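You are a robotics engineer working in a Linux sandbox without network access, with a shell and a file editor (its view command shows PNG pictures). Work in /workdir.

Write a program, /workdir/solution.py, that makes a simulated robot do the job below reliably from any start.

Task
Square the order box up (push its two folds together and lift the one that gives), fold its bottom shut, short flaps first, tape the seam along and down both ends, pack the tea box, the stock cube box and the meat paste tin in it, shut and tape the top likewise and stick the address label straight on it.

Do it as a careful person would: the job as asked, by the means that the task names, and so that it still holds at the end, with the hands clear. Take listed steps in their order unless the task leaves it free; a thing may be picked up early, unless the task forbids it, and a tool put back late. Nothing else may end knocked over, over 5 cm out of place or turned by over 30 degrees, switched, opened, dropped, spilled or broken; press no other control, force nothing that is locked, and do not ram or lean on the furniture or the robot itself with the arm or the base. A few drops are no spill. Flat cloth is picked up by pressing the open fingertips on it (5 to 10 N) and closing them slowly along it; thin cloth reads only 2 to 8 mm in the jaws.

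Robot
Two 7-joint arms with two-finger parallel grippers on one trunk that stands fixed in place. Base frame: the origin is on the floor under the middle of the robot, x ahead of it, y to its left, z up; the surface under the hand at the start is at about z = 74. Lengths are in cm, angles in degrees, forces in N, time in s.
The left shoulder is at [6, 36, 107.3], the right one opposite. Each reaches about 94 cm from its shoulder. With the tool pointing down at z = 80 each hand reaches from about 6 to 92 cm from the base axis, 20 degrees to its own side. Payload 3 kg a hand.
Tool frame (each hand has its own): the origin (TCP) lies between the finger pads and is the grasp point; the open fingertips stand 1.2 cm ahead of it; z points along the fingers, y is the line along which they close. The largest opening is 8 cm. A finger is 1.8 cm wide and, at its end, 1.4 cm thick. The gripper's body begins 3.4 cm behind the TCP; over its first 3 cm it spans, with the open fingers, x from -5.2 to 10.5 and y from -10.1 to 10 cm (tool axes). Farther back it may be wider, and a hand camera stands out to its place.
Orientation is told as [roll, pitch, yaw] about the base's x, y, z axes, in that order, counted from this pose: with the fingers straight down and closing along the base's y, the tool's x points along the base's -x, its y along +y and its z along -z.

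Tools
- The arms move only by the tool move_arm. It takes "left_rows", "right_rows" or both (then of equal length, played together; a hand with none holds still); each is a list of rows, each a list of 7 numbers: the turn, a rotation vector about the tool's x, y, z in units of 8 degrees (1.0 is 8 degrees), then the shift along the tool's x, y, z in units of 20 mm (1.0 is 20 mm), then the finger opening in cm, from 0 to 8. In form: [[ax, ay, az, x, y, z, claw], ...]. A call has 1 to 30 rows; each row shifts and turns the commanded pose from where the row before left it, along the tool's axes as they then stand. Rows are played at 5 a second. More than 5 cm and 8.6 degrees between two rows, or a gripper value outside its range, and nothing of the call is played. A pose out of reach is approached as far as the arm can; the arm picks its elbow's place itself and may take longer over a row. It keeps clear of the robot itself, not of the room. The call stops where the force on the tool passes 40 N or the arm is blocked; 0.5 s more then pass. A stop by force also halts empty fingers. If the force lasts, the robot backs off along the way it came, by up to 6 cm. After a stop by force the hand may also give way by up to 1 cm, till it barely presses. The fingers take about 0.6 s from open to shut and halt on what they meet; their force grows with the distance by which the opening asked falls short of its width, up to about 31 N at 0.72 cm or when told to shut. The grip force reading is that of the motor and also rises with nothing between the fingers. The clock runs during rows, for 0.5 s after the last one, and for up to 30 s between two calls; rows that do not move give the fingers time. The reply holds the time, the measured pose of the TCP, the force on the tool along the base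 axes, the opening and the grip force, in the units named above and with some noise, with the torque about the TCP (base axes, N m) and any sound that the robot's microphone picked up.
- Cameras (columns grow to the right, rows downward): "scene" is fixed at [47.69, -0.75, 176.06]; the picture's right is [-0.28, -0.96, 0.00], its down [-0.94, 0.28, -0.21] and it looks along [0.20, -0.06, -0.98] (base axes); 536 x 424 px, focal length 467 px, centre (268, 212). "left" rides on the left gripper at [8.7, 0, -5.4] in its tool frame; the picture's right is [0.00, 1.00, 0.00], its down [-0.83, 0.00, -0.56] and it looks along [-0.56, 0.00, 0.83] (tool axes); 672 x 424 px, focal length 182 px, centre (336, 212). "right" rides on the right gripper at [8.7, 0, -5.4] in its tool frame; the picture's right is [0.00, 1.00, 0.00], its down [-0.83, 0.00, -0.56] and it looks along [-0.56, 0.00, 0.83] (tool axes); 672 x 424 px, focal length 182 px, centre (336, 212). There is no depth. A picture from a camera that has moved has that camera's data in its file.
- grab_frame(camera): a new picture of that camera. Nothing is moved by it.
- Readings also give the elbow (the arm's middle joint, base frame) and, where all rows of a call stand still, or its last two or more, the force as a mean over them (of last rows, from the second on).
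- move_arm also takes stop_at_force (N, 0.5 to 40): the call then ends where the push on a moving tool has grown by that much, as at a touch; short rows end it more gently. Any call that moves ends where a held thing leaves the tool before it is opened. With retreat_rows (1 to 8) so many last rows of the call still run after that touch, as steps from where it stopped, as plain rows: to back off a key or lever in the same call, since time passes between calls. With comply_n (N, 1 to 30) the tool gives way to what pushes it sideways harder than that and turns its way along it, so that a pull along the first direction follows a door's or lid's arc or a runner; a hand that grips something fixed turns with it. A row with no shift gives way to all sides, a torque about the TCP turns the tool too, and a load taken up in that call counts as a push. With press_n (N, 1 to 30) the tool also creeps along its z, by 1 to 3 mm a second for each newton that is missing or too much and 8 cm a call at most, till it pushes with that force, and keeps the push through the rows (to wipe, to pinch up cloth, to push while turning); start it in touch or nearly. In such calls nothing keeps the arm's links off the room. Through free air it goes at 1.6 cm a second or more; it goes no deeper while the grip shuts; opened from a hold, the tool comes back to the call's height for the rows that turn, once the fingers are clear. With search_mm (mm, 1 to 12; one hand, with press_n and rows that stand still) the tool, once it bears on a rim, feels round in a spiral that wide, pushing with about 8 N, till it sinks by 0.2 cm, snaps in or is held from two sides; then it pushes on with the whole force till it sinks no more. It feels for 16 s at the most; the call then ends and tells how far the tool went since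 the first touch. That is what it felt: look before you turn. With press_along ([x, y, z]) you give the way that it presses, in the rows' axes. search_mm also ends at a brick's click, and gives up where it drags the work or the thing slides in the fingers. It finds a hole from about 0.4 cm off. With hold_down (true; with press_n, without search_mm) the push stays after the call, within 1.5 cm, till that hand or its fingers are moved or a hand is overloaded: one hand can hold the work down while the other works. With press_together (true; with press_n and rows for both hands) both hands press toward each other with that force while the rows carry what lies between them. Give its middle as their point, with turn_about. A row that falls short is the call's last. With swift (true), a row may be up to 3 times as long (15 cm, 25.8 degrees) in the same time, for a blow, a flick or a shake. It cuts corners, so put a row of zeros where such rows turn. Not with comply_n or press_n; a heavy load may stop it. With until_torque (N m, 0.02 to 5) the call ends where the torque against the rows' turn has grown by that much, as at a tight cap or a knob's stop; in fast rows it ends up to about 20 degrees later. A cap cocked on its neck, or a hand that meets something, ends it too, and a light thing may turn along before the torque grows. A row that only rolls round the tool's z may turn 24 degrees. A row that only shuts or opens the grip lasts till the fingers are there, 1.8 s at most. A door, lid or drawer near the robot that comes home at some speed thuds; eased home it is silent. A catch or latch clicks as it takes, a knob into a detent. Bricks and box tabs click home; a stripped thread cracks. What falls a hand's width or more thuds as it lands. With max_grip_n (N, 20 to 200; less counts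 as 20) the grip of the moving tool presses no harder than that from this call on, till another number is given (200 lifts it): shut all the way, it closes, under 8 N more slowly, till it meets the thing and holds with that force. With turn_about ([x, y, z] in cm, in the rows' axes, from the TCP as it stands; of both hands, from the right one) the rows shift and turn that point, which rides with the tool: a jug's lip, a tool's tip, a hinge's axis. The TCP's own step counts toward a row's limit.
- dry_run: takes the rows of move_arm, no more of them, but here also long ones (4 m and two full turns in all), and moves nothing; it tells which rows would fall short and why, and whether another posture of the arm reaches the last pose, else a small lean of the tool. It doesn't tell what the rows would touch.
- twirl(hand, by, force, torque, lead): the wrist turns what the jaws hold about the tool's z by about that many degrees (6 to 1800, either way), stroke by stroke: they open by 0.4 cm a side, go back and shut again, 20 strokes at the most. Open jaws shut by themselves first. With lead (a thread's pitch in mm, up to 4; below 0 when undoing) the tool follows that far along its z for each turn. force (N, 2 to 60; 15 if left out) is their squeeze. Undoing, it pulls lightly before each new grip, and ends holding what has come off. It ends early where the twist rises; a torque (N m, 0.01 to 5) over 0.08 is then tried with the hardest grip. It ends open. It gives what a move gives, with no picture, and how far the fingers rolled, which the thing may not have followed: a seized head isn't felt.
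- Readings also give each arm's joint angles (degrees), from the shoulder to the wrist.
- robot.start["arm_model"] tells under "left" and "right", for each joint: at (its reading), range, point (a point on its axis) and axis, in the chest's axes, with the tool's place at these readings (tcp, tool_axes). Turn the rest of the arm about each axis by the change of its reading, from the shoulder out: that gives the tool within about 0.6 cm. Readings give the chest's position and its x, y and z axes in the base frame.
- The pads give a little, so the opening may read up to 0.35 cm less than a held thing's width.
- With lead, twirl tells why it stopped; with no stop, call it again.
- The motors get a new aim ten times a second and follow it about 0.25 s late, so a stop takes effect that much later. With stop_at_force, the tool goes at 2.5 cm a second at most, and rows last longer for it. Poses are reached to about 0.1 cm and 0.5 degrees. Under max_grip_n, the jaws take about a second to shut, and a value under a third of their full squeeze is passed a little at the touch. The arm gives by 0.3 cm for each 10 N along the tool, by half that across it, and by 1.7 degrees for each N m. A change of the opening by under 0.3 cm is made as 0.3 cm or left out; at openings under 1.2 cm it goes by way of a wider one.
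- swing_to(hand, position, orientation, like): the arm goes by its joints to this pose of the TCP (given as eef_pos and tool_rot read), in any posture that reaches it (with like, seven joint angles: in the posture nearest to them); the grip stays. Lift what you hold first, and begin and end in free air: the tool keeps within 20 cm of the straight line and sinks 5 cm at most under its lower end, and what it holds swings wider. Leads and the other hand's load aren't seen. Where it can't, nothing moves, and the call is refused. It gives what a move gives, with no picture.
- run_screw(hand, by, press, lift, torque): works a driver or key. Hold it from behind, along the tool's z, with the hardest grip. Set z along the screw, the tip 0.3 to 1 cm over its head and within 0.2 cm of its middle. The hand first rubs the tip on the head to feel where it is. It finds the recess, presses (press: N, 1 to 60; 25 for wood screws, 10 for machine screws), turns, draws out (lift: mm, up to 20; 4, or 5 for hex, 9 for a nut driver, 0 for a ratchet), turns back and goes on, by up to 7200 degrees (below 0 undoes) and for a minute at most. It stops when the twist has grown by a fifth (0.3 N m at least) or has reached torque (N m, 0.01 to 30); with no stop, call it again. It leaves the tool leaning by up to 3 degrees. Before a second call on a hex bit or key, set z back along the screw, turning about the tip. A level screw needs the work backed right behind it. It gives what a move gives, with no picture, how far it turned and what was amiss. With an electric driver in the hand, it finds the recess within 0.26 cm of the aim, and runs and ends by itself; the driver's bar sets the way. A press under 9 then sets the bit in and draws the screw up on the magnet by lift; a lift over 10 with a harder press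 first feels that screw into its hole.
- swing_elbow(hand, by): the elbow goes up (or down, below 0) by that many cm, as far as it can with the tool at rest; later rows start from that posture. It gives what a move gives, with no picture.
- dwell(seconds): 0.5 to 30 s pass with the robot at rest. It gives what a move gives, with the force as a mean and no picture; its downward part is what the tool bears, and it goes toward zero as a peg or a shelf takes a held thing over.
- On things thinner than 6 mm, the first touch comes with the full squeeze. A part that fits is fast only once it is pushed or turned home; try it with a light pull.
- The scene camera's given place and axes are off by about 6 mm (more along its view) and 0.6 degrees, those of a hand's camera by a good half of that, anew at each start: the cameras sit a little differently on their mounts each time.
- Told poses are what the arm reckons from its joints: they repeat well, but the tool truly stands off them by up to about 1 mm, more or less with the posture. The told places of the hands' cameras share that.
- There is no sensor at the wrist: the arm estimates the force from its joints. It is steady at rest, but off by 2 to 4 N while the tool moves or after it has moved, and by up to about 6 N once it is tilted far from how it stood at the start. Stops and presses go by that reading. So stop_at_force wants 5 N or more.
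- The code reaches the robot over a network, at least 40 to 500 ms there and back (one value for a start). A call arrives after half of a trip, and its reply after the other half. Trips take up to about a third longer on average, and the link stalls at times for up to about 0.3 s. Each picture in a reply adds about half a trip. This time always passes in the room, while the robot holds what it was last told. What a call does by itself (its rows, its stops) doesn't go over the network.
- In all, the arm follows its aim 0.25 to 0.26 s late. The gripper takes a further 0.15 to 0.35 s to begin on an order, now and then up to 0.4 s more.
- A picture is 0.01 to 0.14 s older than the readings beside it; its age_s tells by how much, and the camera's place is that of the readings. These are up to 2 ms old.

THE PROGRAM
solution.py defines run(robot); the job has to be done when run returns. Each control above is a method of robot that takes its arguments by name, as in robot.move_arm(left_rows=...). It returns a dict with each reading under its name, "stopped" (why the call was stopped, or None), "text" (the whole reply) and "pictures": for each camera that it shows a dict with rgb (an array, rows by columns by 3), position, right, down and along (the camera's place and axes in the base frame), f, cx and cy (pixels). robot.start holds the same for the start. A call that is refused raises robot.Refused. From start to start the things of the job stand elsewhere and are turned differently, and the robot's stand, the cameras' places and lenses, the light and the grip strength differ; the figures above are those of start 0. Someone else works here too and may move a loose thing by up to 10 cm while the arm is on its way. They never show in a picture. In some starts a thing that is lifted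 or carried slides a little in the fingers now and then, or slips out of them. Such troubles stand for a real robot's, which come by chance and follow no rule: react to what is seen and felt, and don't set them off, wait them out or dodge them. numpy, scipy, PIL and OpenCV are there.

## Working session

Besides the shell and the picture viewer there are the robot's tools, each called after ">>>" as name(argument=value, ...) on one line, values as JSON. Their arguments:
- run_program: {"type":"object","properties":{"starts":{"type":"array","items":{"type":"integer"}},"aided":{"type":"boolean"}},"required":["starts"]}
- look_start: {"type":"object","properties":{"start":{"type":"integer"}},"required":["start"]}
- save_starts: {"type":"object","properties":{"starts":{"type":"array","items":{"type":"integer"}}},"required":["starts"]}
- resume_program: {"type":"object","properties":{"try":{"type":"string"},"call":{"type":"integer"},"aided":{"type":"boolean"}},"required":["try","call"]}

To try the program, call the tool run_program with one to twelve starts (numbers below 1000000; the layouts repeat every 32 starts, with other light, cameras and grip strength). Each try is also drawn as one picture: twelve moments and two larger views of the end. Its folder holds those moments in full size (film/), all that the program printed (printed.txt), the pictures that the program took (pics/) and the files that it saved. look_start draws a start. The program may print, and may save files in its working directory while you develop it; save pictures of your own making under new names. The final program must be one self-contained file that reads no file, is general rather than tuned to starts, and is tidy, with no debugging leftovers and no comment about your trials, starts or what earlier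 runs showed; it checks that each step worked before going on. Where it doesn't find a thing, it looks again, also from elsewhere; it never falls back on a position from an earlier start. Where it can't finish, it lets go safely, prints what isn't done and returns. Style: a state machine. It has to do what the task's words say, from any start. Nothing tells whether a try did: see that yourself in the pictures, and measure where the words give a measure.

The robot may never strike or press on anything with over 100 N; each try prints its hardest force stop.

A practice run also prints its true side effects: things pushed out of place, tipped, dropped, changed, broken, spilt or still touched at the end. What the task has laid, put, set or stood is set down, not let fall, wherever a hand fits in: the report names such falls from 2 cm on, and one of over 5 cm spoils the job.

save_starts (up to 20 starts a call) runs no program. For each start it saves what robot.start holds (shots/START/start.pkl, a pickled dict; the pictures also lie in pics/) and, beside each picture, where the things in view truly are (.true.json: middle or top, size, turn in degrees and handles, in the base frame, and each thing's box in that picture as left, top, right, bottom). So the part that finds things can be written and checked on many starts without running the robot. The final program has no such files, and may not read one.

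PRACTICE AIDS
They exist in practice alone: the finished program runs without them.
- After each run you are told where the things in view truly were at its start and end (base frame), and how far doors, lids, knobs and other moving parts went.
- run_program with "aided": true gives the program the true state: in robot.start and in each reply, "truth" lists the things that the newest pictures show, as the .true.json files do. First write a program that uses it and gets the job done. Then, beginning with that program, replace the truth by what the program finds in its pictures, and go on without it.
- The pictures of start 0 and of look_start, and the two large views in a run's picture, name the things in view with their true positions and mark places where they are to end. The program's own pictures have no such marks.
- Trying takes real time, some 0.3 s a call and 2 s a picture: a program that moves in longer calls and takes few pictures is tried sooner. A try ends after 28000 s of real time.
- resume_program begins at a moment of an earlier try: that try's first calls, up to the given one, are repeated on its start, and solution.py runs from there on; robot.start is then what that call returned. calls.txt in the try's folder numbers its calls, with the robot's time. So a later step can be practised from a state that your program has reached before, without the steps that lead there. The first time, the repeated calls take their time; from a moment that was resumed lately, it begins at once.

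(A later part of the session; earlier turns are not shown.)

```bash
cd /workdir/src; sed -n 1,480p c_job.py
```

```text
# --------------------------------------------------------------- clearance

def wrist_of(pose):
    return pose[0] - 20.7 * pose[1][:, 2]


def hand_outline(hand, pose, opening):
    """Points on the outside of a gripper and of the wrist's housing, which faces the elbow."""
    body = product((-2.2, 2.2), np.linspace(-10, 10, 9), (-3.4, -10, -12.5, -15))
    block = product((-5.2,), (-1.5, 1.5), (-4.6, -8))
    camera = product((6, 8, 10.5), (-1.5, 1.5), (-4.6, -7.5))
    fingers = product((-0.9, 0.9), np.outer((-1, 1), (opening / 2, opening / 2 + 1.4)).ravel(), (1.2,))
    gripper = np.vstack([*body, *block, *camera, *fingers, sheet(circle(5), -14), sheet(circle(5), -20)])
    housing = np.vstack([sheet(circle(5.5, 8.8), side) for side in (-5, 2, 9.5)])[:, (0, 2, 1)]
    wrist_axes = axes(pose[1][:, 2], (SHOULDER[hand] - wrist_of(pose)) / 2 + 22 * Z)
    return np.vstack([pose[0] + gripper @ pose[1].T, wrist_of(pose) + housing @ wrist_axes.T])


def footprint(spot, length, width):
    return np.array([spot.point(a * length / 2, b * width / 2, 1) for a, b in product(np.linspace(-1, 1, 5), repeat=2)])


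def clearance(points, spot, blocks):
    """How far the points keep from blocks that stand on the table; below 0 inside one."""
    blocks = np.array(blocks, float)
    local = (np.atleast_2d(points) - spot.centre) @ np.column_stack([spot.along, spot.across, Z])
    excess = np.abs(local[:, None] - sheet(blocks[:, 3:], 0)) - blocks[:, :3] * (0.5, 0.5, 1)
    return np.min(np.linalg.norm(np.maximum(excess, 0), axis=2) + np.minimum(excess.max(axis=2), 0))


def spare_reach(hand, pose):
    """How much farther the arm could stretch."""
    offset = (SHOULDER[hand] - wrist_of(pose)) @ pose[1]
    return 70.5 - np.hypot(offset[2], np.linalg.norm(offset[:2]) - 8.8)


def pointing_down(swing, tilt=0.0):
    """Tool axes with the camera swung round from the robot's side and lowered by tilt."""
    return rot(Z, swing) @ TOOL_DOWN @ rot(Y, -tilt)


# --------------------------------------------------------------------- job

@dataclass(frozen=True)
class Clamp:
    """Both hands' fingertips against opposite walls of the box. They slide if they lean much."""
    spot: Spot      # under the point between the hands
    half: float     # from that point to the walls
    height: float
    rolls: tuple    # of the left and the right hand, from the camera pointing up
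    gap: float = 0.0
    turn: float = 0.0

    TIP = np.array([0.9, 0.0, 1.2])
    LEAN = 12

    def but(self, **changes):
        return replace(self, **changes)

    def poses(self, *gaps):
        across, poses = self.spot.across, {}
        for (hand, side), roll, gap in zip(SIDE.items(), self.rolls, gaps or [self.gap] * 2):
            tool_axes = rot(across, roll + self.turn) @ axes(-side * across * cosd(self.LEAN) - Z * sind(self.LEAN), Z)
            poses[hand] = placing(self.TIP, self.spot.point(0, side * (self.half + gap), self.height), tool_axes)
        return poses


@dataclass(frozen=True)
class Stowage:
    """How one of the goods is held and where it goes on the floor of the box."""
    hand: str           # its camera points to the long wall on its own side
    place: tuple        # the middle of the thing, along and across the box
    overhang: float     # how far that lies from the TCP toward the camera
    grip_height: float  # the TCP above its underside
    tilt: float = 0.0   # of the hand alone, toward its camera
    lean: float = 0.0   # of hand and thing, away from the robot
    spare: float = 0.0  # left under it, so that the fingers keep off its neighbour


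# The hand all but fills the box, and the short flaps sweep its ends when they are
# creased. So the goods go in near the middle, the lowest first.
STOWAGE = {
    'stock cube box': Stowage('right', (-3.8, -0.1), 2.3, 2.1, lean=20.0),
    'meat paste tin': Stowage('right', (1.45, 5.2), -0.7, 3.3, tilt=16.0),
    'tea box': Stowage('left', (2.05, -3.1), -0.45, 3.7, lean=-8.0, spare=0.7),
}

# Where the left hand goes to calibrate its camera (x, y, height, swing, tilt); the right one mirrors it.
SURVEY = [(50, 24, 29, 0, 40), (62, 38, 30, 25, 5), (66, 26, 28, -30, -5), (68, 32, 30, -85, 15), (60, 30, 30, -45, 25),
          (58, 20, 38, 10, 5)]

# Where the hands go to look at the work: x, to either side of the box, height and tilt.
VIEWPOINTS = [(49, 22, 39, 20), (56, 34, 38, 12), (44, 17, 44, 22)]

# The shapes that the box goes through, each with the state that takes it on from there.
STAGES = {'flat': 'square', 'lying': 'stand_on_end', 'open': 'fold_short_flaps', 'short flaps shut': 'fold_long_flaps',
          'long flaps ajar': 'tape', 'shut': 'inspect_tape'}

OPEN_BOX = (2 * HALF_LENGTH, 2 * HALF_WIDTH, WALL + 2 * BOARD + FLAP, 0, 0)
NO_SLIP = np.zeros(3), np.eye(3)

STEPS = ['square the box up', 'fold the bottom shut', 'tape the bottom', 'pack the goods',
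         'fold the top shut', 'tape the top', 'stick the label on']


class Job:
    """The state machine. Each state is a method that returns the next one."""

    VISITS = 7  # to one state, at one stage of the job

    def __init__(self, robot):
        self.arms = Arms(robot)
        self.cameras = Cameras(robot)
        self.box = Spot(65, -8, 0)  # until it has been seen: in front of the robot
        self.table_edge = None
        self.blank = None           # where it lay flat: that much of the table is free
        self.bench = None           # where it is worked on
        self.things = {}
        self.bumps = Counter()      # how often a hand has met something on its way to each
        self.handled = set()        # the things that have been in the jaws
        self.gun_home = None
        self.gun_slip = NO_SLIP     # how the gun has shifted and turned in the jaws
        self.strips = Counter()     # of tape, on each end of the box
        self.upright = False
        self.packed = set()
        self.done = set()

    def run(self, state='calibrate'):
        visits = Counter()
        while state and visits[state, self.end, len(self.packed)] < self.VISITS:
            visits[state, self.end, len(self.packed)] += 1
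            try:
                state = self.step(state)
            except (Setback, self.arms.robot.Refused) as trouble:
                print(f'{state}: {trouble}')
                self.withdraw()
                state = getattr(trouble, 'back_to', None) or state
        missing = [step for step in STEPS if step not in self.done]
        print('Not done: ' + ', '.join(missing) if missing else 'The order is packed, taped and labelled.')

    def step(self, state):
        return getattr(self, state)()

    def withdraw(self):
        """Let go and take the hands up. A state puts down what it carries before it fails."""
        for hand in SIDE:
            self.arms.sync(hand)
            self.arms.grip(hand, min(self.arms.width(hand) + 1.5, 8))
        self.rise(self.deck + 15)

    def rise(self, height, *hands):
        """Lift the hands straight up to at least that height over the table."""
        hands = hands or SIDE
        self.arms.sync(*hands)
        self.arms.shift({hand: max(0, TABLE + height - self.arms.aim[hand][0][2]) * Z for hand in hands})

    # ---- what is where

    @property
    def end(self):
        """The end of the box that is up."""
        return 'top' if self.upright else 'bottom'

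    @property
    def deck(self):
        """The height of that end when it is shut."""
        return 10.64 if self.upright else 18.87

    def seek(self, what, *ways_to_see):
        """Look with both hands, from one viewpoint after another, until one of the ways finds it in the views."""
        for see, (x, aside, up, tilt) in product(ways_to_see, VIEWPOINTS):
            self.arms.cruise([{hand: (np.array([x, self.box.y + side * aside, TABLE + up]), pointing_down(0, tilt))
                               for hand, side in SIDE.items()}], claw=8)
            found = see(self.cameras.look(*SIDE))
            if found:
                return found
        raise Setback(f'the {what} is not to be seen')

    def find_box(self, shape, *others):
        """Look at the box and at what is round it. If it has one of the other shapes, go to the state for that."""
        def see(views):
            for name, spot in self.things.items():
                self.things[name] = see_thing(views, name, near=spot) or spot
            return next(filter(None, (see_box(views, (shape, *others), self.box.yaw + turn, self.deck)
                                      for turn in (0, -60, 60))), None)

        seen, self.box = self.seek('box', see)
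        check(seen == shape, f'the box is not as expected ({seen})', back_to=STAGES[seen])
        return self.box

    def check_box_stayed(self, shape):
        """A last look from where the hands are."""
        found = see_box(self.cameras.look(*SIDE), [shape], self.box.yaw, self.deck)
        check(not found or found[1].distance(self.box) < 1.5, 'the box has been moved')

    def find_thing(self, name):
        """Look for it round its last place, then all over the table."""
        places = [self.things[name], None] if name in self.things else [None]
        self.things[name] = self.seek(name, *[partial(see_thing, name=name, near=near, anyhow=name in self.handled)
                                              for near in places])
        return self.things[name]

    def look_closely(self, hand, name):
        """Whether the thing has stayed where it was seen."""
        before = self.things[name]
        found = see_thing(self.cameras.look(hand), name, near=before, sure=0.45)
        check(found, f'the {name} is not where it was')
        self.things[name] = found
        return found.distance(before) < 1.5

    def room(self, points, *ignored):
        """How far the points keep from the things on the table."""
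        return min((clearance(points, spot, BLOCKS[name]) for name, spot in self.things.items() if name not in ignored),
                   default=np.inf)

    def room_by_box(self, points, *ignored, box=None):
        return min(self.room(points, *ignored), clearance(points, box or self.box, [OPEN_BOX]) - 1)

    # ---- getting to know the table

    def calibrate(self):
        views = []
        for x, y, up, swing, tilt in SURVEY:
            self.arms.travel([{hand: (np.array([x, side * y - 4, TABLE + up]), pointing_down(side * swing, tilt))
                               for hand, side in SIDE.items()}], claw=8)
            views += self.cameras.look(*SIDE)
        self.cameras.calibrate(views)
        self.table_edge = see_table_edge(views)
        return 'survey'

    def survey(self):
        self.blank = self.find_box('flat')
        for name in LOOKS:
            self.find_thing(name)
        return 'square'

    # ---- squaring the box up

    @staticmethod
    def tube_clamp(tube):
        """The two pairs of fingertips stand at an angle, so only a square tube fits between them."""
        return Clamp(tube.moved(-1.2), HALF_LENGTH, 12.0, rolls=(-55, -25))

    @staticmethod
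    def at_folds(blank, rest, shear, squeeze, lift=0.0, roll=None, lean=0.0, shift=0.0):
        """Finger sides at both folds. As the tube opens it slides to rest; sheared far over, it rolls on its edge."""
        spot = blank.toward(rest, ramp(shear, 25, 80))
        u, v = spot.along, spot.across
        if roll is None:
            roll = ramp(shear, 40, 80) * bearing((LENGTH + WIDTH * cosd(shear), WIDTH * sind(shear)))
            lean = max(0, shear - roll - 42)
        left = LENGTH * (v * cosd(roll) + Z * sind(roll))
        right = WIDTH * (-v * cosd(shear - roll) + Z * sind(shear - roll))
        edge = spot.point(0, -shift - (left + right) @ v / 2, BOARD + lift)
        gap = 0.25 * ramp(shear, 2, 90) - squeeze
        steep = shear - roll - lean
        dodge = max(0, 4.3 * sind(steep) - 5.8 * cosd(steep)) / sind(shear - roll)
        return {'left': placing((-0.9, 0, 1.2), edge + left + (gap + dodge) * v, rot(u, -lean) @ axes(-Z, v)),
                'right': placing((-0.9, 0, 1.0), edge + right - gap * v, axes(-Z, -v))}

    def plan_squaring(self, blank):
        """Where to open the blank and where to leave the tube, so that both hands have room and reach."""
        def merit(plan):
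            start, rest = plan
            tube = rest.moved(0, -6.5)
            clamping = self.tube_clamp(tube).but(height=10.7).poses(2, 5)
            opening = [self.at_folds(start, rest, shear, squeeze) for shear, squeeze in ((2, -0.8), (30, 0), (50, 0))]
            rooms = [min(self.room(hand_outline(hand, pose, 4.5)) for hand, pose in clamping.items()),
                     min(self.room(hand_outline('left', poses['left'], 4), *GOODS) for poses in opening)]
            reach = min(spare_reach(hand, poses[hand]) for hand, poses in product(SIDE, (clamping, opening[0])))
            return (sum(min(room - 1.2, 0) for room in rooms) + 0.3 * min(reach - 9, 0)
                    + 0.5 * min(self.room(footprint(tube, TUBE, 32)), 0) - 0.4 * (start is not blank)
                    - 0.03 * start.distance(blank) - 0.08 * rest.distance(start) - 0.04 * abs(rest.yaw - start.yaw))

        def is_free(spot):
            near_edge = [spot.point(-TUBE / 2, across, 1) for across in range(-20, 21, 2)]
            return spot.x > max(54, self.table_edge + 5) and self.room(near_edge) > -0.5

        starts = [blank, *takewhile(is_free, (blank.moved(-back) for back in range(2, 17, 2)))]
        return max(((start, replace(start.moved(0, shift), yaw=start.yaw + turn))
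                    for start, shift, turn in product(starts, range(0, 7, 2), range(-16, 17, 4))), key=merit)

    def slide(self, hand, touch, shift):
        """Put the fingertips down on a thing and draw it along the table."""
        arms = self.arms
        arms.travel([{hand: shifted(touch, 2 * Z)}], step=3)
        arms.go(hand, shifted(touch, -0.4 * Z), step=0.3, stop_at_force=6)
        arms.sync(hand)
        arms.shift({hand: shift}, step=0.6, press_n=7, press_along=(touch[1].T @ -Z).tolist())
        self.rise(24, hand)

    def square(self):
        """Push the folds together, lift the one that gives and bend it well past upright."""
        arms, blank = self.arms, self.find_box('flat', 'lying')
        start, rest = self.plan_squaring(blank)
        if start is not blank:
            hand = 'left' if blank.y > 0 else 'right'
            touch = placing((0, 0, 1.2), blank.point(up=2 * BOARD), pointing_down(blank.yaw))
            arms.travel([{hand: shifted(touch, 20 * Z)}], claw=8)
            self.slide(hand, touch, start.centre - blank.centre)
            return 'square'
        hands = partial(self.at_folds, blank, rest)
        arms.travel([hands(2, 0, 22), hands(2, 2, 15)], claw=4)
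        self.check_box_stayed('flat')

        # Coming down inside the folds and moving out nudges aside what lies too near them.
        arms.travel([hands(2, 2, 5)])
        check(arms.move([hands(2, 2, 1), hands(2, -0.8, 1), hands(2, -0.8)], step=0.5, stop_at_force=12),
              'the fingers met something on their way to the folds')
        unloaded = arms.squeeze(blank.across)
        arms.move([hands(2, 0.4), hands(7, 0.4), hands(7, 0.9)], step=0.2)
        check(arms.squeeze(blank.across) - unloaded > 6, 'the fingers found no folds to push')
        shears = [10, 14, 17, 21, *np.linspace(25, 131, 19)]
        check(arms.move([hands(shear, np.interp(shear, (7, 25), (0.9, 0.4))) for shear in shears], step=0.8),
              'the blank jammed')
        arms.move([hands(120, 0.4), hands(110, 0.4), hands(103, 0.4, roll=30, lean=31, shift=1),
                   hands(98, 0.4, roll=20, lean=36, shift=2), hands(92, 0.4, roll=10, lean=30, shift=3),
                   hands(86, 0.4, roll=4, lean=20, shift=3), hands(80, 0.4, roll=0, lean=10, shift=3)], step=1.2)
        arms.move([hands(80, -2, roll=0, lean=10, shift=3), hands(80, -3, 3, roll=0, shift=3)], step=0.5)
        arms.shift({'left': 14 * Z, 'right': 2 * Z - 3 * rest.across})
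        self.rise(26)
        self.box = rest.moved(0, -6.5)
        return 'stand_on_end'

    def benches(self):
        """Places for the box, about where the blank lay."""
        xs = np.unique(np.maximum(np.arange(60, 68), self.table_edge + 8))
        return [Spot(x, y, -12) for x, y in product(xs, np.arange(min(self.blank.y - 12, -8), max(self.blank.y + 12, -6)))]

    def choose_bench(self):
        """The roomiest of them that is far enough out for the right arm to tape the near end."""
        def merit(spot):
            room = min(self.room(spot.centre) - 17.5, self.room(spot.centre, *GOODS, 'tape gun') - 21)
            return min(room, 0) + 0.1 * min(room, 4) - 0.05 * abs(spot.y + 8) - 0.1 * abs(spot.x - 62)

        return max((spot for spot in self.benches() if np.linalg.norm((spot.centre - SHOULDER['right'])[:2]) > 61.5), key=merit)

    def tighten(self, clamp, unloaded):
        """Close both hands on the box until they hold it."""
        while True:
            self.arms.move([clamp.poses()], step=0.4)
            missing = 11 - (self.arms.squeeze(clamp.spot.across) - unloaded)
            if missing < 1.5:
                return clamp
            clamp = clamp.but(gap=clamp.gap - min(missing / 35, 0.3))
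            check(clamp.gap > -1.4, 'the hands found no box between them')

    def quarter_turn(self, clamp, unloaded, spot, height):
        """Lift the box, turn its near side up, set it down and let go. Returns the open clamp."""
        arms = self.arms
        way = [clamp.but(spot=clamp.spot.toward(spot, turn / 90), height=22, turn=turn) for turn in range(0, 91, 15)]
        turned = arms.move([held.poses() for held in way], step=1.5)
        above, clamp = (way[-1], way[-1].but(height=height + 0.1)) if turned else (way[0], clamp)
        arms.move([above.poses(), clamp.but(height=clamp.height + 3).poses()], step=1.5)
        held = arms.squeeze(spot.across) - unloaded > 3
        arms.move([clamp.poses(), clamp.poses(), clamp.poses(2, 2)], step=0.4)
        check(turned and held, 'the box was not turned')
        return clamp.but(gap=2)

    def leave(self, clamp):
        self.arms.move([clamp.but(height=clamp.height + 6, gap=3).poses(), clamp.but(height=34, gap=8).poses()])

    def stand_on_end(self):
        """Clamp the tube between the hands and stand it up with its bottom flaps on top."""
        arms, tube = self.arms, self.find_box('lying', 'flat', 'open')
        self.bench = self.choose_bench()
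        clamp = self.tube_clamp(tube)
        hold, low = clamp.height, clamp.but(height=clamp.height - 1.3)
        arms.travel([clamp.but(height=29).poses(3, 6)], claw=4.5)
        check(arms.move([low.poses(2, 5)], step=2), 'a hand met something beside the tube')
        unloaded = arms.squeeze(tube.across)
        arms.move([low.poses(0.3, 2), clamp.but(height=hold - 0.4).poses(0, 0.8), clamp.poses(-0.2, -0.2)], step=0.4)
        clamp = self.tighten(clamp.but(height=hold + 0.3, gap=-0.4), unloaded)
        clamp = self.tighten(clamp.but(height=hold + 1.5), unloaded)
        spot = Spot(self.bench.x + hold - HALF_WIDTH, self.bench.y, 0)
        self.leave(self.quarter_turn(clamp, unloaded, spot, TUBE / 2 + clamp.spot.distance(tube)))
        self.box = replace(self.bench, yaw=-90)
        return 'fold_short_flaps'

    # ---- folding an end shut

    def slide_box(self, goal, *shapes):
        """Look at the box. Unless it stands at the goal, take it by a long flap and slide it there."""
        arms, start = self.arms, self.find_box(*shapes)
        if start.distance(goal) < 2.5 and abs(start.yaw - goal.yaw) < 6:
            return start

        def pinch(share, up=0.0):
            spot = start.toward(goal, share)
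            return (spot.point(0, -(WIDTH + BOARD) / 2, self.deck + FLAP - 2.3 + up),
                    pointing_down(spot.yaw + (180 if min(start.yaw, goal.yaw) < -55 else 0)))

        arms.travel([{'right': pinch(0, 8)}], claw=5)
        check(arms.go('right', pinch(0), step=2), 'the hand came down on the box')
        check(0.15 < arms.grip('right', 0, max_grip_n=200) < 0.8, 'the jaws missed the flap')
        check(arms.go('right', *map(pinch, np.linspace(0, 1, 13)[1:]), step=1.5), 'the box met something')
        arms.grip('right', 4)
        arms.go('right', pinch(1, 8))
        arms.travel([{'right': pinch(0.3, 12)}])
        self.box = goal
        box = self.find_box(*shapes)
        check(box.distance(goal) < 3 and abs(box.yaw - goal.yaw) < 7, 'the box did not follow the hand')
        return box

    def fold_short_flaps(self):
        """Bend both short flaps far into the box, so that they spring back only to level."""
        arms, hinge = self.arms, self.deck - 0.62
        if self.upright:
            box = self.slide_box(replace(self.bench, yaw=-38), 'open', 'short flaps shut')
        else:
            box = self.find_box('open', 'lying', 'short flaps shut')
            self.done.add('square the box up')

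        def hands(angle, radius, gap=0.0, up=0.0):
            poses = {}
            for hand, side in SIDE.items():
                out = -side * box.along
                aside = side * box.across if box.yaw > -55 else -box.across
                tool_axes = rot(np.cross(Z, out), -15 * ramp(angle, 50, 0)) @ axes(-Z, aside * cosd(28) + out * sind(28))
                inner = -np.sign(tool_axes[:, 1] @ out)
                tip = (0.9 * ramp(angle, 70, 100), inner * (5.4 - 1.4 * ramp(angle, 70, 100)), 1.2)
                flap, face = Z * cosd(angle) - out * sind(angle), out * cosd(angle) + Z * sind(angle)
                point = box.point(up=hinge + up) + LENGTH / 2 * out + 2 * aside + radius * flap + (BOARD + gap) * face
                poses[hand] = placing(tip, point, tool_axes)
            return poses

        def fold(angles):
            return [hands(angle, np.interp(angle, (0, 90, 128, 135), (7, 5, 4, 3.8))) for angle in angles]

        arms.travel([hands(0, 7, 1.8, 5)], claw=8)
        check(arms.move([hands(0, 7, 1.8)], step=0.5, stop_at_force=10), 'a finger came down on a flap')
        check(arms.move(fold(range(0, 121, 10)), step=1), 'the short flaps jammed')
        for angle in range(130, 171, 10):
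            if not arms.move(fold((angle - 5, angle)), step=0.4, stop_at_force=14):
                break
        arms.move([dict(arms.aim)] * 10)
        arms.move([hands(back, 4.2) for back in range(angle - 20, 69, -10)], step=1)
        self.rise(self.deck + 14)
        return 'fold_long_flaps'

    def on_long_flap(self, hand, angle, gap=0.0, up=0.0):
        """The fingertips against the outside of the long flap on the hand's own side."""
        out = SIDE[hand] * self.box.across
        flap, face = Z * cosd(angle) - out * sind(angle), out * cosd(angle) + Z * sind(angle)
        point = (self.box.point(0, SIDE[hand] * WIDTH / 2, self.deck - 0.27 + up)
                 + max(3.75, 6 - angle / 40) * flap + (BOARD + gap) * face)
        return placing((np.interp(angle, (55, 75), (-0.9, 0.9)), 0, 1.2), point, rot(np.cross(Z, out), 25) @ axes(-Z, out))

    def fold_long_flaps(self):
        arms = self.arms
        self.slide_box(self.bench, 'short flaps shut', 'open', 'long flaps ajar')

        def hands(angle, gap=0.0, up=0.0):
            return {hand: self.on_long_flap(hand, angle, gap, up) for hand in SIDE}

        arms.travel([hands(0, 3, 8)], claw=5)
        arms.move([hands(0, 1.5)], step=2)
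        if not arms.move([hands(angle) for angle in range(0, 61, 10)], step=1, stop_at_force=15):
            arms.move([hands(0, 1.5), hands(0, 3, 10)], step=2)
            self.fold_over_short_flap()
        arms.move([hands(angle) for angle in (70, 80, 90, 98)], step=1)
        arms.move([hands(angle) for angle in range(80, 19, -10)], step=1)
        arms.move([hands(20, 3, 10)])
        return 'tape'

    def fold_over_short_flap(self):
        """Where the goods kept the near short flap from being creased flat, it blocks the long ones.

        The left hand lays its fingers on it and steadies the box while the right hand starts its flap.
        """
        arms, box, flap = self.arms, self.box, self.on_long_flap

        def holding(back, up, lean=58):
            return placing((0.9, 0, -1.3), box.point(-HALF_LENGTH - back, 0, self.deck - 0.3 + up),
                           rot(box.across, -lean) @ axes(-Z, -box.along))

        arms.travel([{'left': holding(4, 16, 20)}, {'left': holding(1, 8)}, {'left': holding(0, 4)}], claw=3)
        unloaded = arms.force('left')
```

```bash
cd /workdir/src; sed -n 480,990p c_job.py
```

```text
        unloaded = arms.force('left')
        arms.go('left', holding(0, -0.3), step=0.5, stop_at_force=14)
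        arms.bear_down('left', 18, unloaded)
        arms.go('right', flap('right', 0, 1.5), step=2)
        check(arms.go('right', *[flap('right', angle) for angle in range(0, 61, 10)], step=1, stop_at_force=20),
              'the right long flap jammed')
        arms.go('left', holding(0, 1), holding(5, 3), holding(6, 16, 20), step=2)
        arms.travel([{'left': flap('left', 0, 8, 12)}, {'left': flap('left', 0, 3, 8)}], claw=5)
        arms.go('left', flap('left', 0, 1.5), step=2)
        check(arms.move([{'left': flap('left', angle), 'right': flap('right', 60 + angle / 6)} for angle in range(0, 61, 10)],
                        step=1, stop_at_force=20), 'the left long flap jammed')

    # ---- taping

    def tape(self):
        self.find_thing('tape gun')
        self.find_box('long flaps ajar', 'short flaps shut', 'shut')
        self.done.add(f'fold the {self.end} shut')
        self.lay_strip()
        return 'inspect_tape'

    def inspect_tape(self):
        box = self.find_box('shut', 'long flaps ajar')
        views = self.cameras.look(*SIDE)
        self.arms.cruise([{'left': (box.point(-HALF_LENGTH - 13, 5, self.deck + up), pointing_down(box.yaw, 25))}
                          for up in (17, 10)])
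        views += self.cameras.look('left')
        self.rise(self.deck + 17, 'left')
        if see_tape(views, box, self.deck):
            self.done.add(f'tape the {self.end}')
        elif self.strips[self.end] < 3:
            self.lay_strip()
            raise Setback('the seam needed another strip of tape')
        return 'label' if self.upright else 'turn_upright'

    def lay_strip(self):
        if self.box.distance(self.bench) > 3.5 or abs(self.box.yaw - self.bench.yaw) > 10:
            self.draw_box_back()
            raise Setback('the box had to be slid back to its place')
        self.take_gun()
        try:
            self.present_gun()
            self.hold_flaps()
            self.start_tape()
            self.run_tape()
            self.strips[self.end] += 1
        finally:
            self.return_gun()
        self.rise(self.deck + 12, 'left')

    def on_flaps(self, box, up):
        return placing((0.9, 0, 1.2), box.point(-9, 0, self.deck + up), rot(box.across, -12) @ axes(-Z, -box.along))

    def hold_flaps(self):
        """The left hand holds both long flaps down near the robot's end."""
        self.arms.travel([{'left': self.on_flaps(self.box, 10)}], claw=8)
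        unloaded = self.arms.force('left')
        check(self.arms.go('left', self.on_flaps(self.box, -0.2), step=1) and self.arms.bear_down('left', 22, unloaded),
              'the long flaps could not be held down')

    def draw_box_back(self):
        self.hold_flaps()
        depth = self.arms.aim['left'][0][2] - self.on_flaps(self.box, 0)[0][2]
        self.arms.go('left', *[self.on_flaps(self.box.toward(self.bench, share), depth) for share in (0.25, 0.5, 0.75, 1)],
                     step=0.6, turn=2)
        self.box = self.bench

    def hold_edge(self):
        """The left hand moves out of the gun's way and holds the box by its left edge."""
        arms, box = self.arms, self.box

        def pose(across, up):
            return placing((-0.9, 0, 1.2), box.point(2, across, self.deck + up),
                           axes(-box.across * sind(55) - Z * cosd(55), Z))

        position, tool_axes = arms.aim['left']
        aside = position + 8 * Z + 24 * box.across
        arms.go('left', (position + 5 * Z, tool_axes), (aside, axes(-Z, -box.along)), step=3)
        arms.travel([{'left': p} for p in ((aside, axes(-Z, -box.across)), pose(15, 4), pose(7.6, 1.2))], claw=6)
        unloaded = arms.force('left')
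        arms.go('left', pose(7.6, -0.2), step=0.4)
        arms.bear_down('left', 20, unloaded)

    def gun_grip(self, gun, up=0.0):
        shift, turn = self.gun_slip
        return placing(shift, gun.point(up=HANDLE_HEIGHT + up), axes(-Z, -gun.along) @ turn.T)

    @property
    def roller(self):
        shift, turn = self.gun_slip
        return shift + turn @ ROLLER

    def gun_pose(self, along, up, tilt=0.0, across=0.0, twist=0.0):
        """The roller at that place from the middle of the box's upper end, the gun tilted toward the robot.

        With twist, the hand rolls on against the handle and so urges the roller toward the robot.
        """
        box = self.box
        position, tool_axes = placing(self.roller, box.point(along, across, self.deck + up),
                                      rot(box.across, -tilt) @ axes(box.across, Z) @ self.gun_slip[1].T)
        return position, rot(box.across, twist) @ tool_axes

    def allow_for_creep(self, length):
        """The gun has slid that far out of the jaws."""
        shift, turn = self.gun_slip
        self.gun_slip = shift - length * turn @ X, turn

    def holds_gun(self):
        return abs(self.arms.width('right') - HANDLE_WIDTH) < 0.4

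    def take_gun(self):
        arms, self.gun_slip = self.arms, NO_SLIP
        for up, back in ((22, 6), (12, 2)):
            gun = self.things['tape gun']
            above = gun.point(-back, 0, HANDLE_HEIGHT + up)
            arms.travel([{'right': (above, pointing_down(gun.yaw * share))} for share in ((0.5, 1) if up > 12 else (1,))],
                        claw=8)
            self.look_closely('right', 'tape gun')
        gun = self.things['tape gun']
        if gun.fallen:
            self.gun_slip = -PLATE_OVERHANG * X, np.eye(3)
        arms.travel([{'right': self.gun_grip(gun, 6)}], claw=5)
        check(arms.go('right', self.gun_grip(gun), step=0.5, stop_at_force=10), 'the hand came down on the tape gun')
        arms.grip('right', 0, max_grip_n=200)
        check(self.holds_gun(), 'the jaws missed the tape gun')
        self.handled.add('tape gun')
        self.gun_home = self.gun_home or gun
        arms.go('right', *self.gun_way(gun)[:-1], step=2.5)

    def gun_way(self, gun):
        """From the gun's place on the table to where it hangs beside the box."""
        return ([self.gun_grip(replace(gun, yaw=yaw), 18) for yaw in (gun.yaw, gun.yaw / 2)]
                + [(self.box.point(4, -28, 29), axes(self.box.across, Z))])

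    def present_gun(self):
        """Hang the gun beyond the far end. Its weight can turn it in the jaws, so the left hand looks how it sits."""
        arms, gun = self.arms, self.things['tape gun']
        check(self.holds_gun(), 'the tape gun slipped from the jaws')
        arms.travel([{'right': self.gun_way(gun)[-1]}], step=2.5, turn=6)
        if gun.fallen:
            self.right_gun(turn_over=True)
        else:
            arms.travel([{'right': self.gun_pose(16.5, -2, 0, -15)}], step=2.5, turn=6)
        for last in (False, True):
            arms.travel([{'right': self.gun_pose(16.5, -2)}], step=2.5, turn=6)
            arms.travel([{'left': (self.box.point(-6, 4, self.deck + 29), pointing_down(self.box.yaw, 45))}])
            self.gun_slip = see_gun_slip(self.cameras.look('left'), arms.pose('right')) or NO_SLIP
            if last or self.gun_slip[1][0, 2] < sind(6):
                return
            self.right_gun()

    def right_gun(self, turn_over=False):
        """Hang the gun to the left of the box, where the left fingertips push it back into line with the jaws."""
        arms, box, shift = self.arms, self.box, self.gun_slip[0]
        hanging = box.point(0, 19, 36), axes(box.across, Z)
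        high = shifted(hanging, (self.deck - 7) * Z)
        aside = box.point(0, 42, 36), pointing_down(box.yaw)

        def pushing(gap):
            return placing((0, 0, 1.2), hanging[0] + hanging[1] @ (shift + (-9, 0, 2.5 + gap)), axes(-box.across, Z))

        arms.travel([{'left': aside}, {'left': pushing(13)}], claw=1)
        self.rise(self.deck + 29, 'right')
        arms.travel([{'right': high}, {'right': hanging}], step=2.5)
        arms.go('left', pushing(6), step=2.5)
        arms.go('left', pushing(0), step=0.5, stop_at_force=10)
        arms.travel([{'left': pushing(13)}, {'left': aside}])
        self.gun_slip = shift, np.eye(3)
        if turn_over:
            self.turn_gun_over(hanging)
            arms.travel([{'left': aside}])
        arms.travel([{'right': high}, {'right': self.gun_pose(16.5, 11.5)}], step=2.5)

    def turn_gun_over(self, hanging):
        """The left hand takes the end of the handle and turns the hanging gun half round; the right one takes it back."""
        arms, box = self.arms, self.box

        def at_end(up, swing=-90, across=0.0):
            return hanging[0] + (10 - PLATE_OVERHANG + up) * Z + across * box.across, pointing_down(box.yaw + swing)

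        def hand_over(giver, taker):
            check(abs(arms.grip(taker, 0, max_grip_n=200) - HANDLE_WIDTH) < 0.4, 'the jaws missed the tape gun')
            arms.grip(giver, 6)

        arms.travel([{'left': at_end(6, across=14)}, {'left': at_end(6)}], claw=6)
        check(arms.go('left', at_end(0), step=0.5, stop_at_force=10), 'the hand came down on the tape gun')
        hand_over('right', 'left')
        arms.go('right', shifted(hanging, -14 * box.across), step=2)
        arms.go('left', at_end(0, 0), at_end(0, 90), turn=5)
        hanging = shifted(hanging, -PLATE_OVERHANG * Z)
        arms.go('right', shifted(hanging, -14 * box.across), shifted(hanging, -5 * box.across), hanging, step=1.5)
        hand_over('left', 'right')
        arms.go('left', at_end(6, 90), at_end(6, 90, 14), step=2)
        self.gun_slip = NO_SLIP

    def roll(self, *points, **options):
        """Take the roller through points as gun_pose has them. Returns whether tape was heard coming off the roll."""
        self.arms.go('right', *[self.gun_pose(*point) for point in points], pivot=self.roller, **options)
        check(self.arms.width('right') > 1, 'the tape gun slipped from the jaws')
        return 'rip' in self.arms.heard

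    def start_tape(self):
        """Press the tape onto the far end and roll it up to the edge.

        The gun pries a weak grip open, but the grip stiffens the farther the handle twists in it.
        """
        wall, tilt = HALF_LENGTH + ROLLER_RADIUS - 1.1, 7
        for twist in np.interp(self.arms.grip_force('right'), (20, 28), (13, 0)) + np.array([0, 5, 10]):
            self.roll((15, -1, tilt), (15, -TAIL, tilt), step=1.5, turn=4)
            taken = self.roll((wall, -TAIL, tilt), (wall, -TAIL, tilt, 0, twist), (wall, 2.4 - TAIL, tilt, 0, twist),
                              step=0.4, turn=3)
            self.allow_for_creep(0.04 * twist)
            if taken:
                self.roll((wall, -0.4, tilt, 0, twist), (wall, -0.4, tilt), step=0.4, turn=3)
                self.roll((wall, 1.0, tilt), (wall, 1.6, tilt), (11.3, 1.9, 10), step=0.3)
                return
            self.roll((wall, 2.4 - TAIL, tilt), (15, 2.4 - TAIL, tilt), step=0.5, turn=3)
        self.roll((15.5, 0), (15.5, 0, 0, -15), step=2)
        raise Setback('the tape did not take on the far end')

    def run_tape(self):
        """Roll the tape along the seam and down the near end, and cut it."""
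        arms, box, roll = self.arms, self.box, self.roll

        def roller_at():
            position, tool_axes = arms.aim['right']
            offset = position + tool_axes @ self.roller - box.point(up=self.deck)
            return offset @ box.along, offset[2]

        level = ROLLER_RADIUS - 0.2
        roll((11.3, 1.6, 10))
        arms.bear_down('right', 9, arms.force('right'))
        self.allow_for_creep(roller_at()[1] - level)
        roll((7.5, level, 16), step=0.5)
        self.hold_edge()
        roll((-10, level, 18), step=0.7)
        roll((-11, level, 40), (-11.5, level - 0.25, 60), (-12.2, level - 0.35, 78), step=0.4, turn=5)
        roll((-13.5, 0.5, 78), (-14, -0.3, 78), (-14, -0.9, 78), step=0.3)
        roll(*[(-14, -0.9, 78)] * 5, press_n=6, press_along=(self.gun_pose(0, 0, 78)[1].T @ box.along).tolist())
        arms.sync('right')
        wall = min(roller_at()[0] + 0.45, -11)
        roll((wall, -TAIL, 78), step=0.5)
        for tilt in (46, 41, 37, 33):
            roll((wall, -TAIL, tilt), step=0.5, turn=3)
            if 'snap' in arms.heard:
                break
        roll((wall - 5, -TAIL, tilt), step=1)
        roll((wall - 5, 0, tilt), (wall - 5, 0, 10, -24), step=2.5, turn=6)

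    def return_gun(self):
        arms = self.arms
        if arms.width('right') > 1:
            way = self.gun_way(self.gun_home)
            if not arms.go('right', *way[::-1], step=2.5, turn=6) and arms.width('right') > 1:
                arms.swing('right', way[0])
            arms.sync('right')
            arms.go('right', self.gun_grip(self.gun_home, 1.5), step=1.5)
            arms.go('right', self.gun_grip(self.gun_home, -0.2), step=0.3, stop_at_force=7)
            self.things['tape gun'] = self.gun_home
        arms.grip('right', 5)
        self.rise(24, 'right')

    # ---- packing

    def packing_spot(self, bench=None):
        """In line with the right arm, the open box leaves room for its wrist between the flaps."""
        bench = bench or self.bench
        return replace(bench, yaw=bearing(bench.centre - SHOULDER['right']) - 10)

    def turn_upright(self):
        """Clamp the box by its long walls and turn it over, resting it on its end half way."""
        arms, box = self.arms, self.find_box('shut')
        first_hold, last_hold, off_centre = 13.2, 9.0, 3.0
        clamp = Clamp(box.moved(-off_centre), HALF_WIDTH, first_hold, rolls=(-35, -35), gap=2)
        arms.travel([clamp.but(height=28, gap=5).poses()], claw=4.5)
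        check(arms.move([clamp.poses()], step=2), 'a hand met something beside the box')
        unloaded = arms.squeeze(box.across)
        clamp = self.tighten(clamp.but(gap=-0.4), unloaded)
        clamp = self.quarter_turn(clamp, unloaded, self.bench, HALF_LENGTH + off_centre)

        clamp = clamp.but(spot=self.bench.moved(self.deck - first_hold - last_hold), height=HALF_LENGTH + off_centre,
                          rolls=(-90, -90))
        arms.travel([clamp.but(turn=turn).poses() for turn in (75, 0)])
        unloaded = arms.squeeze(box.across)
        clamp = self.tighten(clamp.but(turn=0, gap=-0.4), unloaded)
        self.leave(self.quarter_turn(clamp, unloaded, self.packing_spot().moved(off_centre), last_hold))
        self.box, self.upright = self.packing_spot(), True
        return 'pack'

    def pack(self):
        name = next(name for name in STOWAGE if name not in self.packed)
        self.slide_box(self.packing_spot(), 'open')
        self.find_thing(name)
        if self.make_room(name):
            return 'pack'
        self.carry(name, *self.pick(name))
        self.packed.add(name)
        del self.things[name]
        if len(self.packed) < len(STOWAGE):
            return 'pack'
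        self.done.add('pack the goods')
        self.bench = self.choose_bench()
        return 'fold_short_flaps'

    def grips(self, name, spot, margin=0.4, ignored=(), box=None):
        """The ways to take one of the goods from that spot, the best first, as (swing, pose)."""
        stowage = STOWAGE[name]
        easy = bearing(spot.centre - SHOULDER[stowage.hand]) - 30 * SIDE[stowage.hand]
        ways = []
        for turn in range(0, 360, 20 if stowage.tilt else 180):
            swing = easy + wrap(spot.yaw + turn - easy)
            pose = (spot.point(up=stowage.grip_height) + stowage.overhang * heading(swing),
                    pointing_down(swing, stowage.tilt))
            if abs(swing - easy) < 125 and spare_reach(stowage.hand, pose) > margin + 0.5:
                outline = hand_outline(stowage.hand, pose, min(8, GOODS[name][1] + 2.4))
                room = self.room_by_box(outline, name, *ignored, box=box) - min(self.bumps[name] // 2, 2)
                if room > margin:
                    ways.append((abs(swing - easy) / 100 - min(room, 2), swing, pose))
        return [way[1:] for way in sorted(ways, key=lambda way: way[0])]

    def make_room(self, name):
        """If the hand cannot take the thing or stow it, move the box, or else the thing. Returns whether it did."""
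        def can_take(box, margin):
            return self.grips(name, self.things[name], margin, box=box)

        def can_stow(box, margin):
            return spare_reach(STOWAGE[name].hand, self.stowed(name, box)) > margin

        def is_free(box):
            return all(self.room(footprint(self.box.toward(box, share), *OPEN_BOX[:2])) > 1 for share in (0.5, 1))

        if can_take(self.box, 0.4) and can_stow(self.box, 2):
            return False
        boxes = [box for box in map(self.packing_spot, self.benches())
                 if box.distance(self.box) > 3 and can_stow(box, 4) and is_free(box)]
        boxes = [box for box in boxes if can_take(box, 1.2)] or ([] if can_stow(self.box, 2) else boxes)
        if boxes:
            self.bench = replace(min(boxes, key=self.box.distance), yaw=self.bench.yaw)
        elif can_take(self.box, 0.4):
            return False
        else:
            self.drag(name)
        return True

    def choose_drag(self, name):
        """The shortest slide that lets the hand take the thing; if need be one that shoves other goods."""
        spot = self.things[name]
        corners = footprint(spot, *GOODS[name][:2])
        shifts = sorted((np.array([dx, dy, 0.0]) for dx, dy in product(range(-16, 17, 2), repeat=2)), key=np.linalg.norm)
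        for (shoved, margin), shift in product(product(((), GOODS), (1.5, 0.7)), shifts[1:]):
            goal = Spot(spot.x + shift[0], spot.y + shift[1], spot.yaw)
            if goal.x >= min(spot.x, self.table_edge + 6) and self.grips(name, goal, margin, shoved):
                rooms = [self.room_by_box(corners + share * shift, name, *shoved) for share in np.linspace(0, 1, 6)]
                if min(rooms) > min(rooms[0], 1) - 0.1:
                    return shift
        raise Setback(f'there is no room to take the {name}')

    def drag(self, name):
        """Slide one of the goods, with the fingertips on its top, to where the hand can take it."""
        arms, hand, spot, size = self.arms, STOWAGE[name].hand, self.things[name], GOODS[name]
        shift = self.choose_drag(name)
        ahead = bearing(spot.centre - SHOULDER[hand])
        top = spot.point(up=size[2]) + unit(shift) * 1.2 + spot.along * (unit(shift) @ spot.along) * (size[0] - size[1]) / 2

        def room(pose):
            return min(3, spare_reach(hand, pose), *(self.room_by_box(hand_outline(hand, shifted(pose, share * shift), 1), name)
                                                     for share in (0, 0.5, 1)))

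        pose = max((placing((0.9, 0, 1.2), top, rot(heading(ahead + 90), -10) @ pointing_down(ahead - SIDE[hand] * turn))
                    for turn in range(-90, 91, 15)), key=room)
        check(room(pose) > -0.5, f'there is no room to slide the {name}')
        arms.travel([{hand: shifted(pose, 22 * Z - 8 * heading(ahead))}, {hand: shifted(pose, 22 * Z)}], claw=1)
        arms.raise_elbow(hand)
        self.slide(hand, pose, shift)

    def holds(self, name):
        return abs(self.arms.width(STOWAGE[name].hand) - GOODS[name][1] + 0.1) < 0.4

    def pick(self, name):
        """Take hold of one of the goods. Returns how, as grips does."""
        arms, hand = self.arms, STOWAGE[name].hand
        ways = self.grips(name, self.things[name])
        check(ways, f'there is no room to take the {name}')
        swing, pose = ways[0]
        arms.travel([{hand: (pose[0] + 26 * Z - 6 * X, pointing_down(swing / 2))}, {hand: shifted(pose, 20 * Z)}])
        arms.raise_elbow(hand)
        arms.travel([{hand: shifted(pose, 11 * Z)}])
        check(self.look_closely(hand, name), f'the {name} has been moved')
        ways = self.grips(name, self.things[name], margin=-0.3)
        check(ways, f'there is no room to take the {name}')
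        swing, pose = min(ways, key=lambda way: np.linalg.norm(turn_between(pose[1], way[1][1])))
        arms.travel([{hand: shifted(pose, 4 * Z)}], claw=min(8, GOODS[name][1] + 2.4))
        if not arms.go(hand, pose, step=0.5, stop_at_force=8):
            self.bumps[name] += 1
            raise Setback(f'the hand met something on its way to the {name}')
        arms.grip(hand, 0, max_grip_n=20)
        self.handled.add(name)
        check(self.holds(name), f'the jaws missed the {name}')
        return swing, pose

    @staticmethod
    def stowed(name, box):
        """The pose that sets the thing on the floor of the box, on the lower edge of the side that it leans to."""
        stowage = STOWAGE[name]
        side, lean = SIDE[stowage.hand], rot(box.across, stowage.lean)
        edge = np.sign(stowage.lean) * GOODS[name][1] / 2 * box.along
        return (box.point(*stowage.place, 2 * BOARD + stowage.spare) + edge
                - lean @ (edge + stowage.overhang * side * box.across - stowage.grip_height * Z),
                lean @ pointing_down(box.yaw - 90 * side, stowage.tilt))

    def carry(self, name, swing, start):
        """Take the thing over the box and stow it; failing that, put it back."""
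        arms, box, stowage = self.arms, self.box, STOWAGE[name]
        hand, goal = stowage.hand, self.stowed(name, box)
        final_swing = box.yaw - 90 * SIDE[hand]
        entry = box.point(0.65 * (goal[0] - box.centre) @ box.along, (goal[0] - box.centre) @ box.across, 25), goal[1]
        way = [shifted(start, 8 * Z), shifted(start, (TABLE + 25 - start[0][2]) * Z - 3 * X),
               (sheet([(start[0] + entry[0])[:2] / 2], TABLE + 26)[0], pointing_down((swing + final_swing) / 2, stowage.tilt)),
               entry]
        arms.go(hand, way[0], step=2)
        check(self.holds(name), f'the {name} slipped from the jaws')
        try:
            arms.travel([{hand: pose} for pose in way[1:]], step=3)
            self.stow(name, entry, goal)
        except Setback:
            self.rise(25, hand)
            if self.holds(name):
                arms.go(hand, *way[-2::-1], step=3)
                arms.go(hand, start, step=0.5, stop_at_force=8)
            raise

    def stow(self, name, entry, goal):
        arms, box, stowage = self.arms, self.box, STOWAGE[name]
        hand = stowage.hand
        check(self.holds(name), f'the {name} slipped from the jaws')
        outward = -np.sign(stowage.lean) * box.along if stowage.lean else box.across
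        check(arms.go(hand, shifted(entry, -14 * Z), shifted(goal, 4 * Z), step=0.5, stop_at_force=8),
              f'the {name} met the box on its way in')
        # If it lands on a neighbour, it is tried a little farther out.
        for out in (0.4, 0.8):
            if arms.go(hand, shifted(goal, out * outward + 3 * Z), shifted(goal, out * outward + 1.2 * Z),
                       step=0.3, stop_at_force=6):
                arms.go(hand, shifted(goal, (out - 0.4) * outward), step=0.3, stop_at_force=6)
                break
        check(arms.reading['stopped'] or arms.pose(hand)[0][2] < goal[0][2] + 0.8, f'the {name} did not get to the floor of the box')
        arms.grip(hand, GOODS[name][1] + 0.9 + max(stowage.lean, 0) / 12)
        arms.go(hand, shifted(goal, 4 * Z), shifted(entry, -14 * Z), entry, step=1.5)
        if not see_thing(self.cameras.look(hand), name, 2 * BOARD, near=box, sure=0.3):
            print(f'the {name} is not seen in the box')

    # ---- labelling

    def label_spot(self):
        return self.box.moved(0, 4.3)

    def label(self):
        """Pinch the end that stands out of the feeder and lay the label down, far end first."""
        arms = self.arms
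        self.find_box('shut')

        def pose(spot, along, up, pitch, ahead):
            """The point that far ahead of the TCP goes to the place given."""
            return placing((0, 0, ahead), spot.point(along, 0, up),
                           axes(spot.along * cosd(pitch) - Z * sind(pitch), spot.across))

        label = self.seek('label', lambda views: see_label(views, self.things['label feeder'].moved(-3), FEEDER_HEIGHT))
        arms.travel([{'left': pose(label, -3.8, 13, 50, 9)}], claw=5)
        label = see_label(self.cameras.look('left'), label, FEEDER_HEIGHT)
        check(label, 'the label is not where it was')
        check(arms.go('left', pose(label, -3.8, 7.8, 50, 5), pose(label, -3.8, 7.8, 50, 1.2), step=0.5, stop_at_force=8),
              'the hand met something at the feeder')
        arms.go('left', pose(label, -3.1, 8.2, 50, 1.2), pose(label, -3.1, 9.3, 50, 1.2), step=0.3)
        arms.go('left', pose(label, -1.9, 7.65, 50, 3.3), step=0.2, claw=2.5)
        arms.grip('left', 0, max_grip_n=200)
        check(arms.go('left', pose(label, -1.9, 11, 50, 3.3), step=0.4)
              and arms.go('left', pose(label, -6, self.deck + 11, 50, 3.3), step=1), 'the label slipped from the jaws')

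        flap = self.label_spot()
        arms.travel([{'left': pose(flap, 6.6, self.deck + 4, 45, 10.9)}], step=3)
        arms.go('left', pose(flap, 6.6, self.deck + 2, 45, 10.9), pose(flap, 6.6, self.deck + 0.8, 45, 10.9),
                pose(flap, 2.2, self.deck + 1.6, 50, 7.1), pose(flap, -1.6, self.deck + 0.15, 60, 3.3), step=0.4)
        arms.grip('left', 2.5)
        arms.go('left', pose(flap, -1.6, self.deck + 0.15, 60, 7.5), step=0.4)
        arms.go('left', pose(flap, -1.6, self.deck + 8, 60, 7.5))
        return 'smooth_label'

    def find_label_on_box(self):
        self.find_box('shut')
        label = see_label(self.cameras.look(*SIDE), self.label_spot(), self.deck)
        check(label, 'the label is not on the box', back_to='label')
        return label

    def smooth_label(self):
        """Rub the label on from its middle outward, by spreading the fingertips on it."""
        arms, label = self.arms, self.find_label_on_box()
        for across in (0.9, -0.9, 2.7, -2.7):
            touch = placing((0, 0, 1.2), label.point(0, across, self.deck), pointing_down(label.yaw - 90))
            arms.travel([{'left': shifted(touch, 1.5 * Z)}])
            arms.grip('left', 0.3)
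            unloaded = arms.force('left')
            arms.go('left', shifted(touch, -0.3 * Z), step=0.4)
            arms.bear_down('left', 12, unloaded)
            arms.grip('left', 8)
            arms.go('left', shifted(touch, 1.5 * Z))
        if abs(self.find_label_on_box().yaw - self.box.yaw) < 10:
            self.done.add('stick the label on')
        return None


def run(robot):
    Job(robot).run()
```

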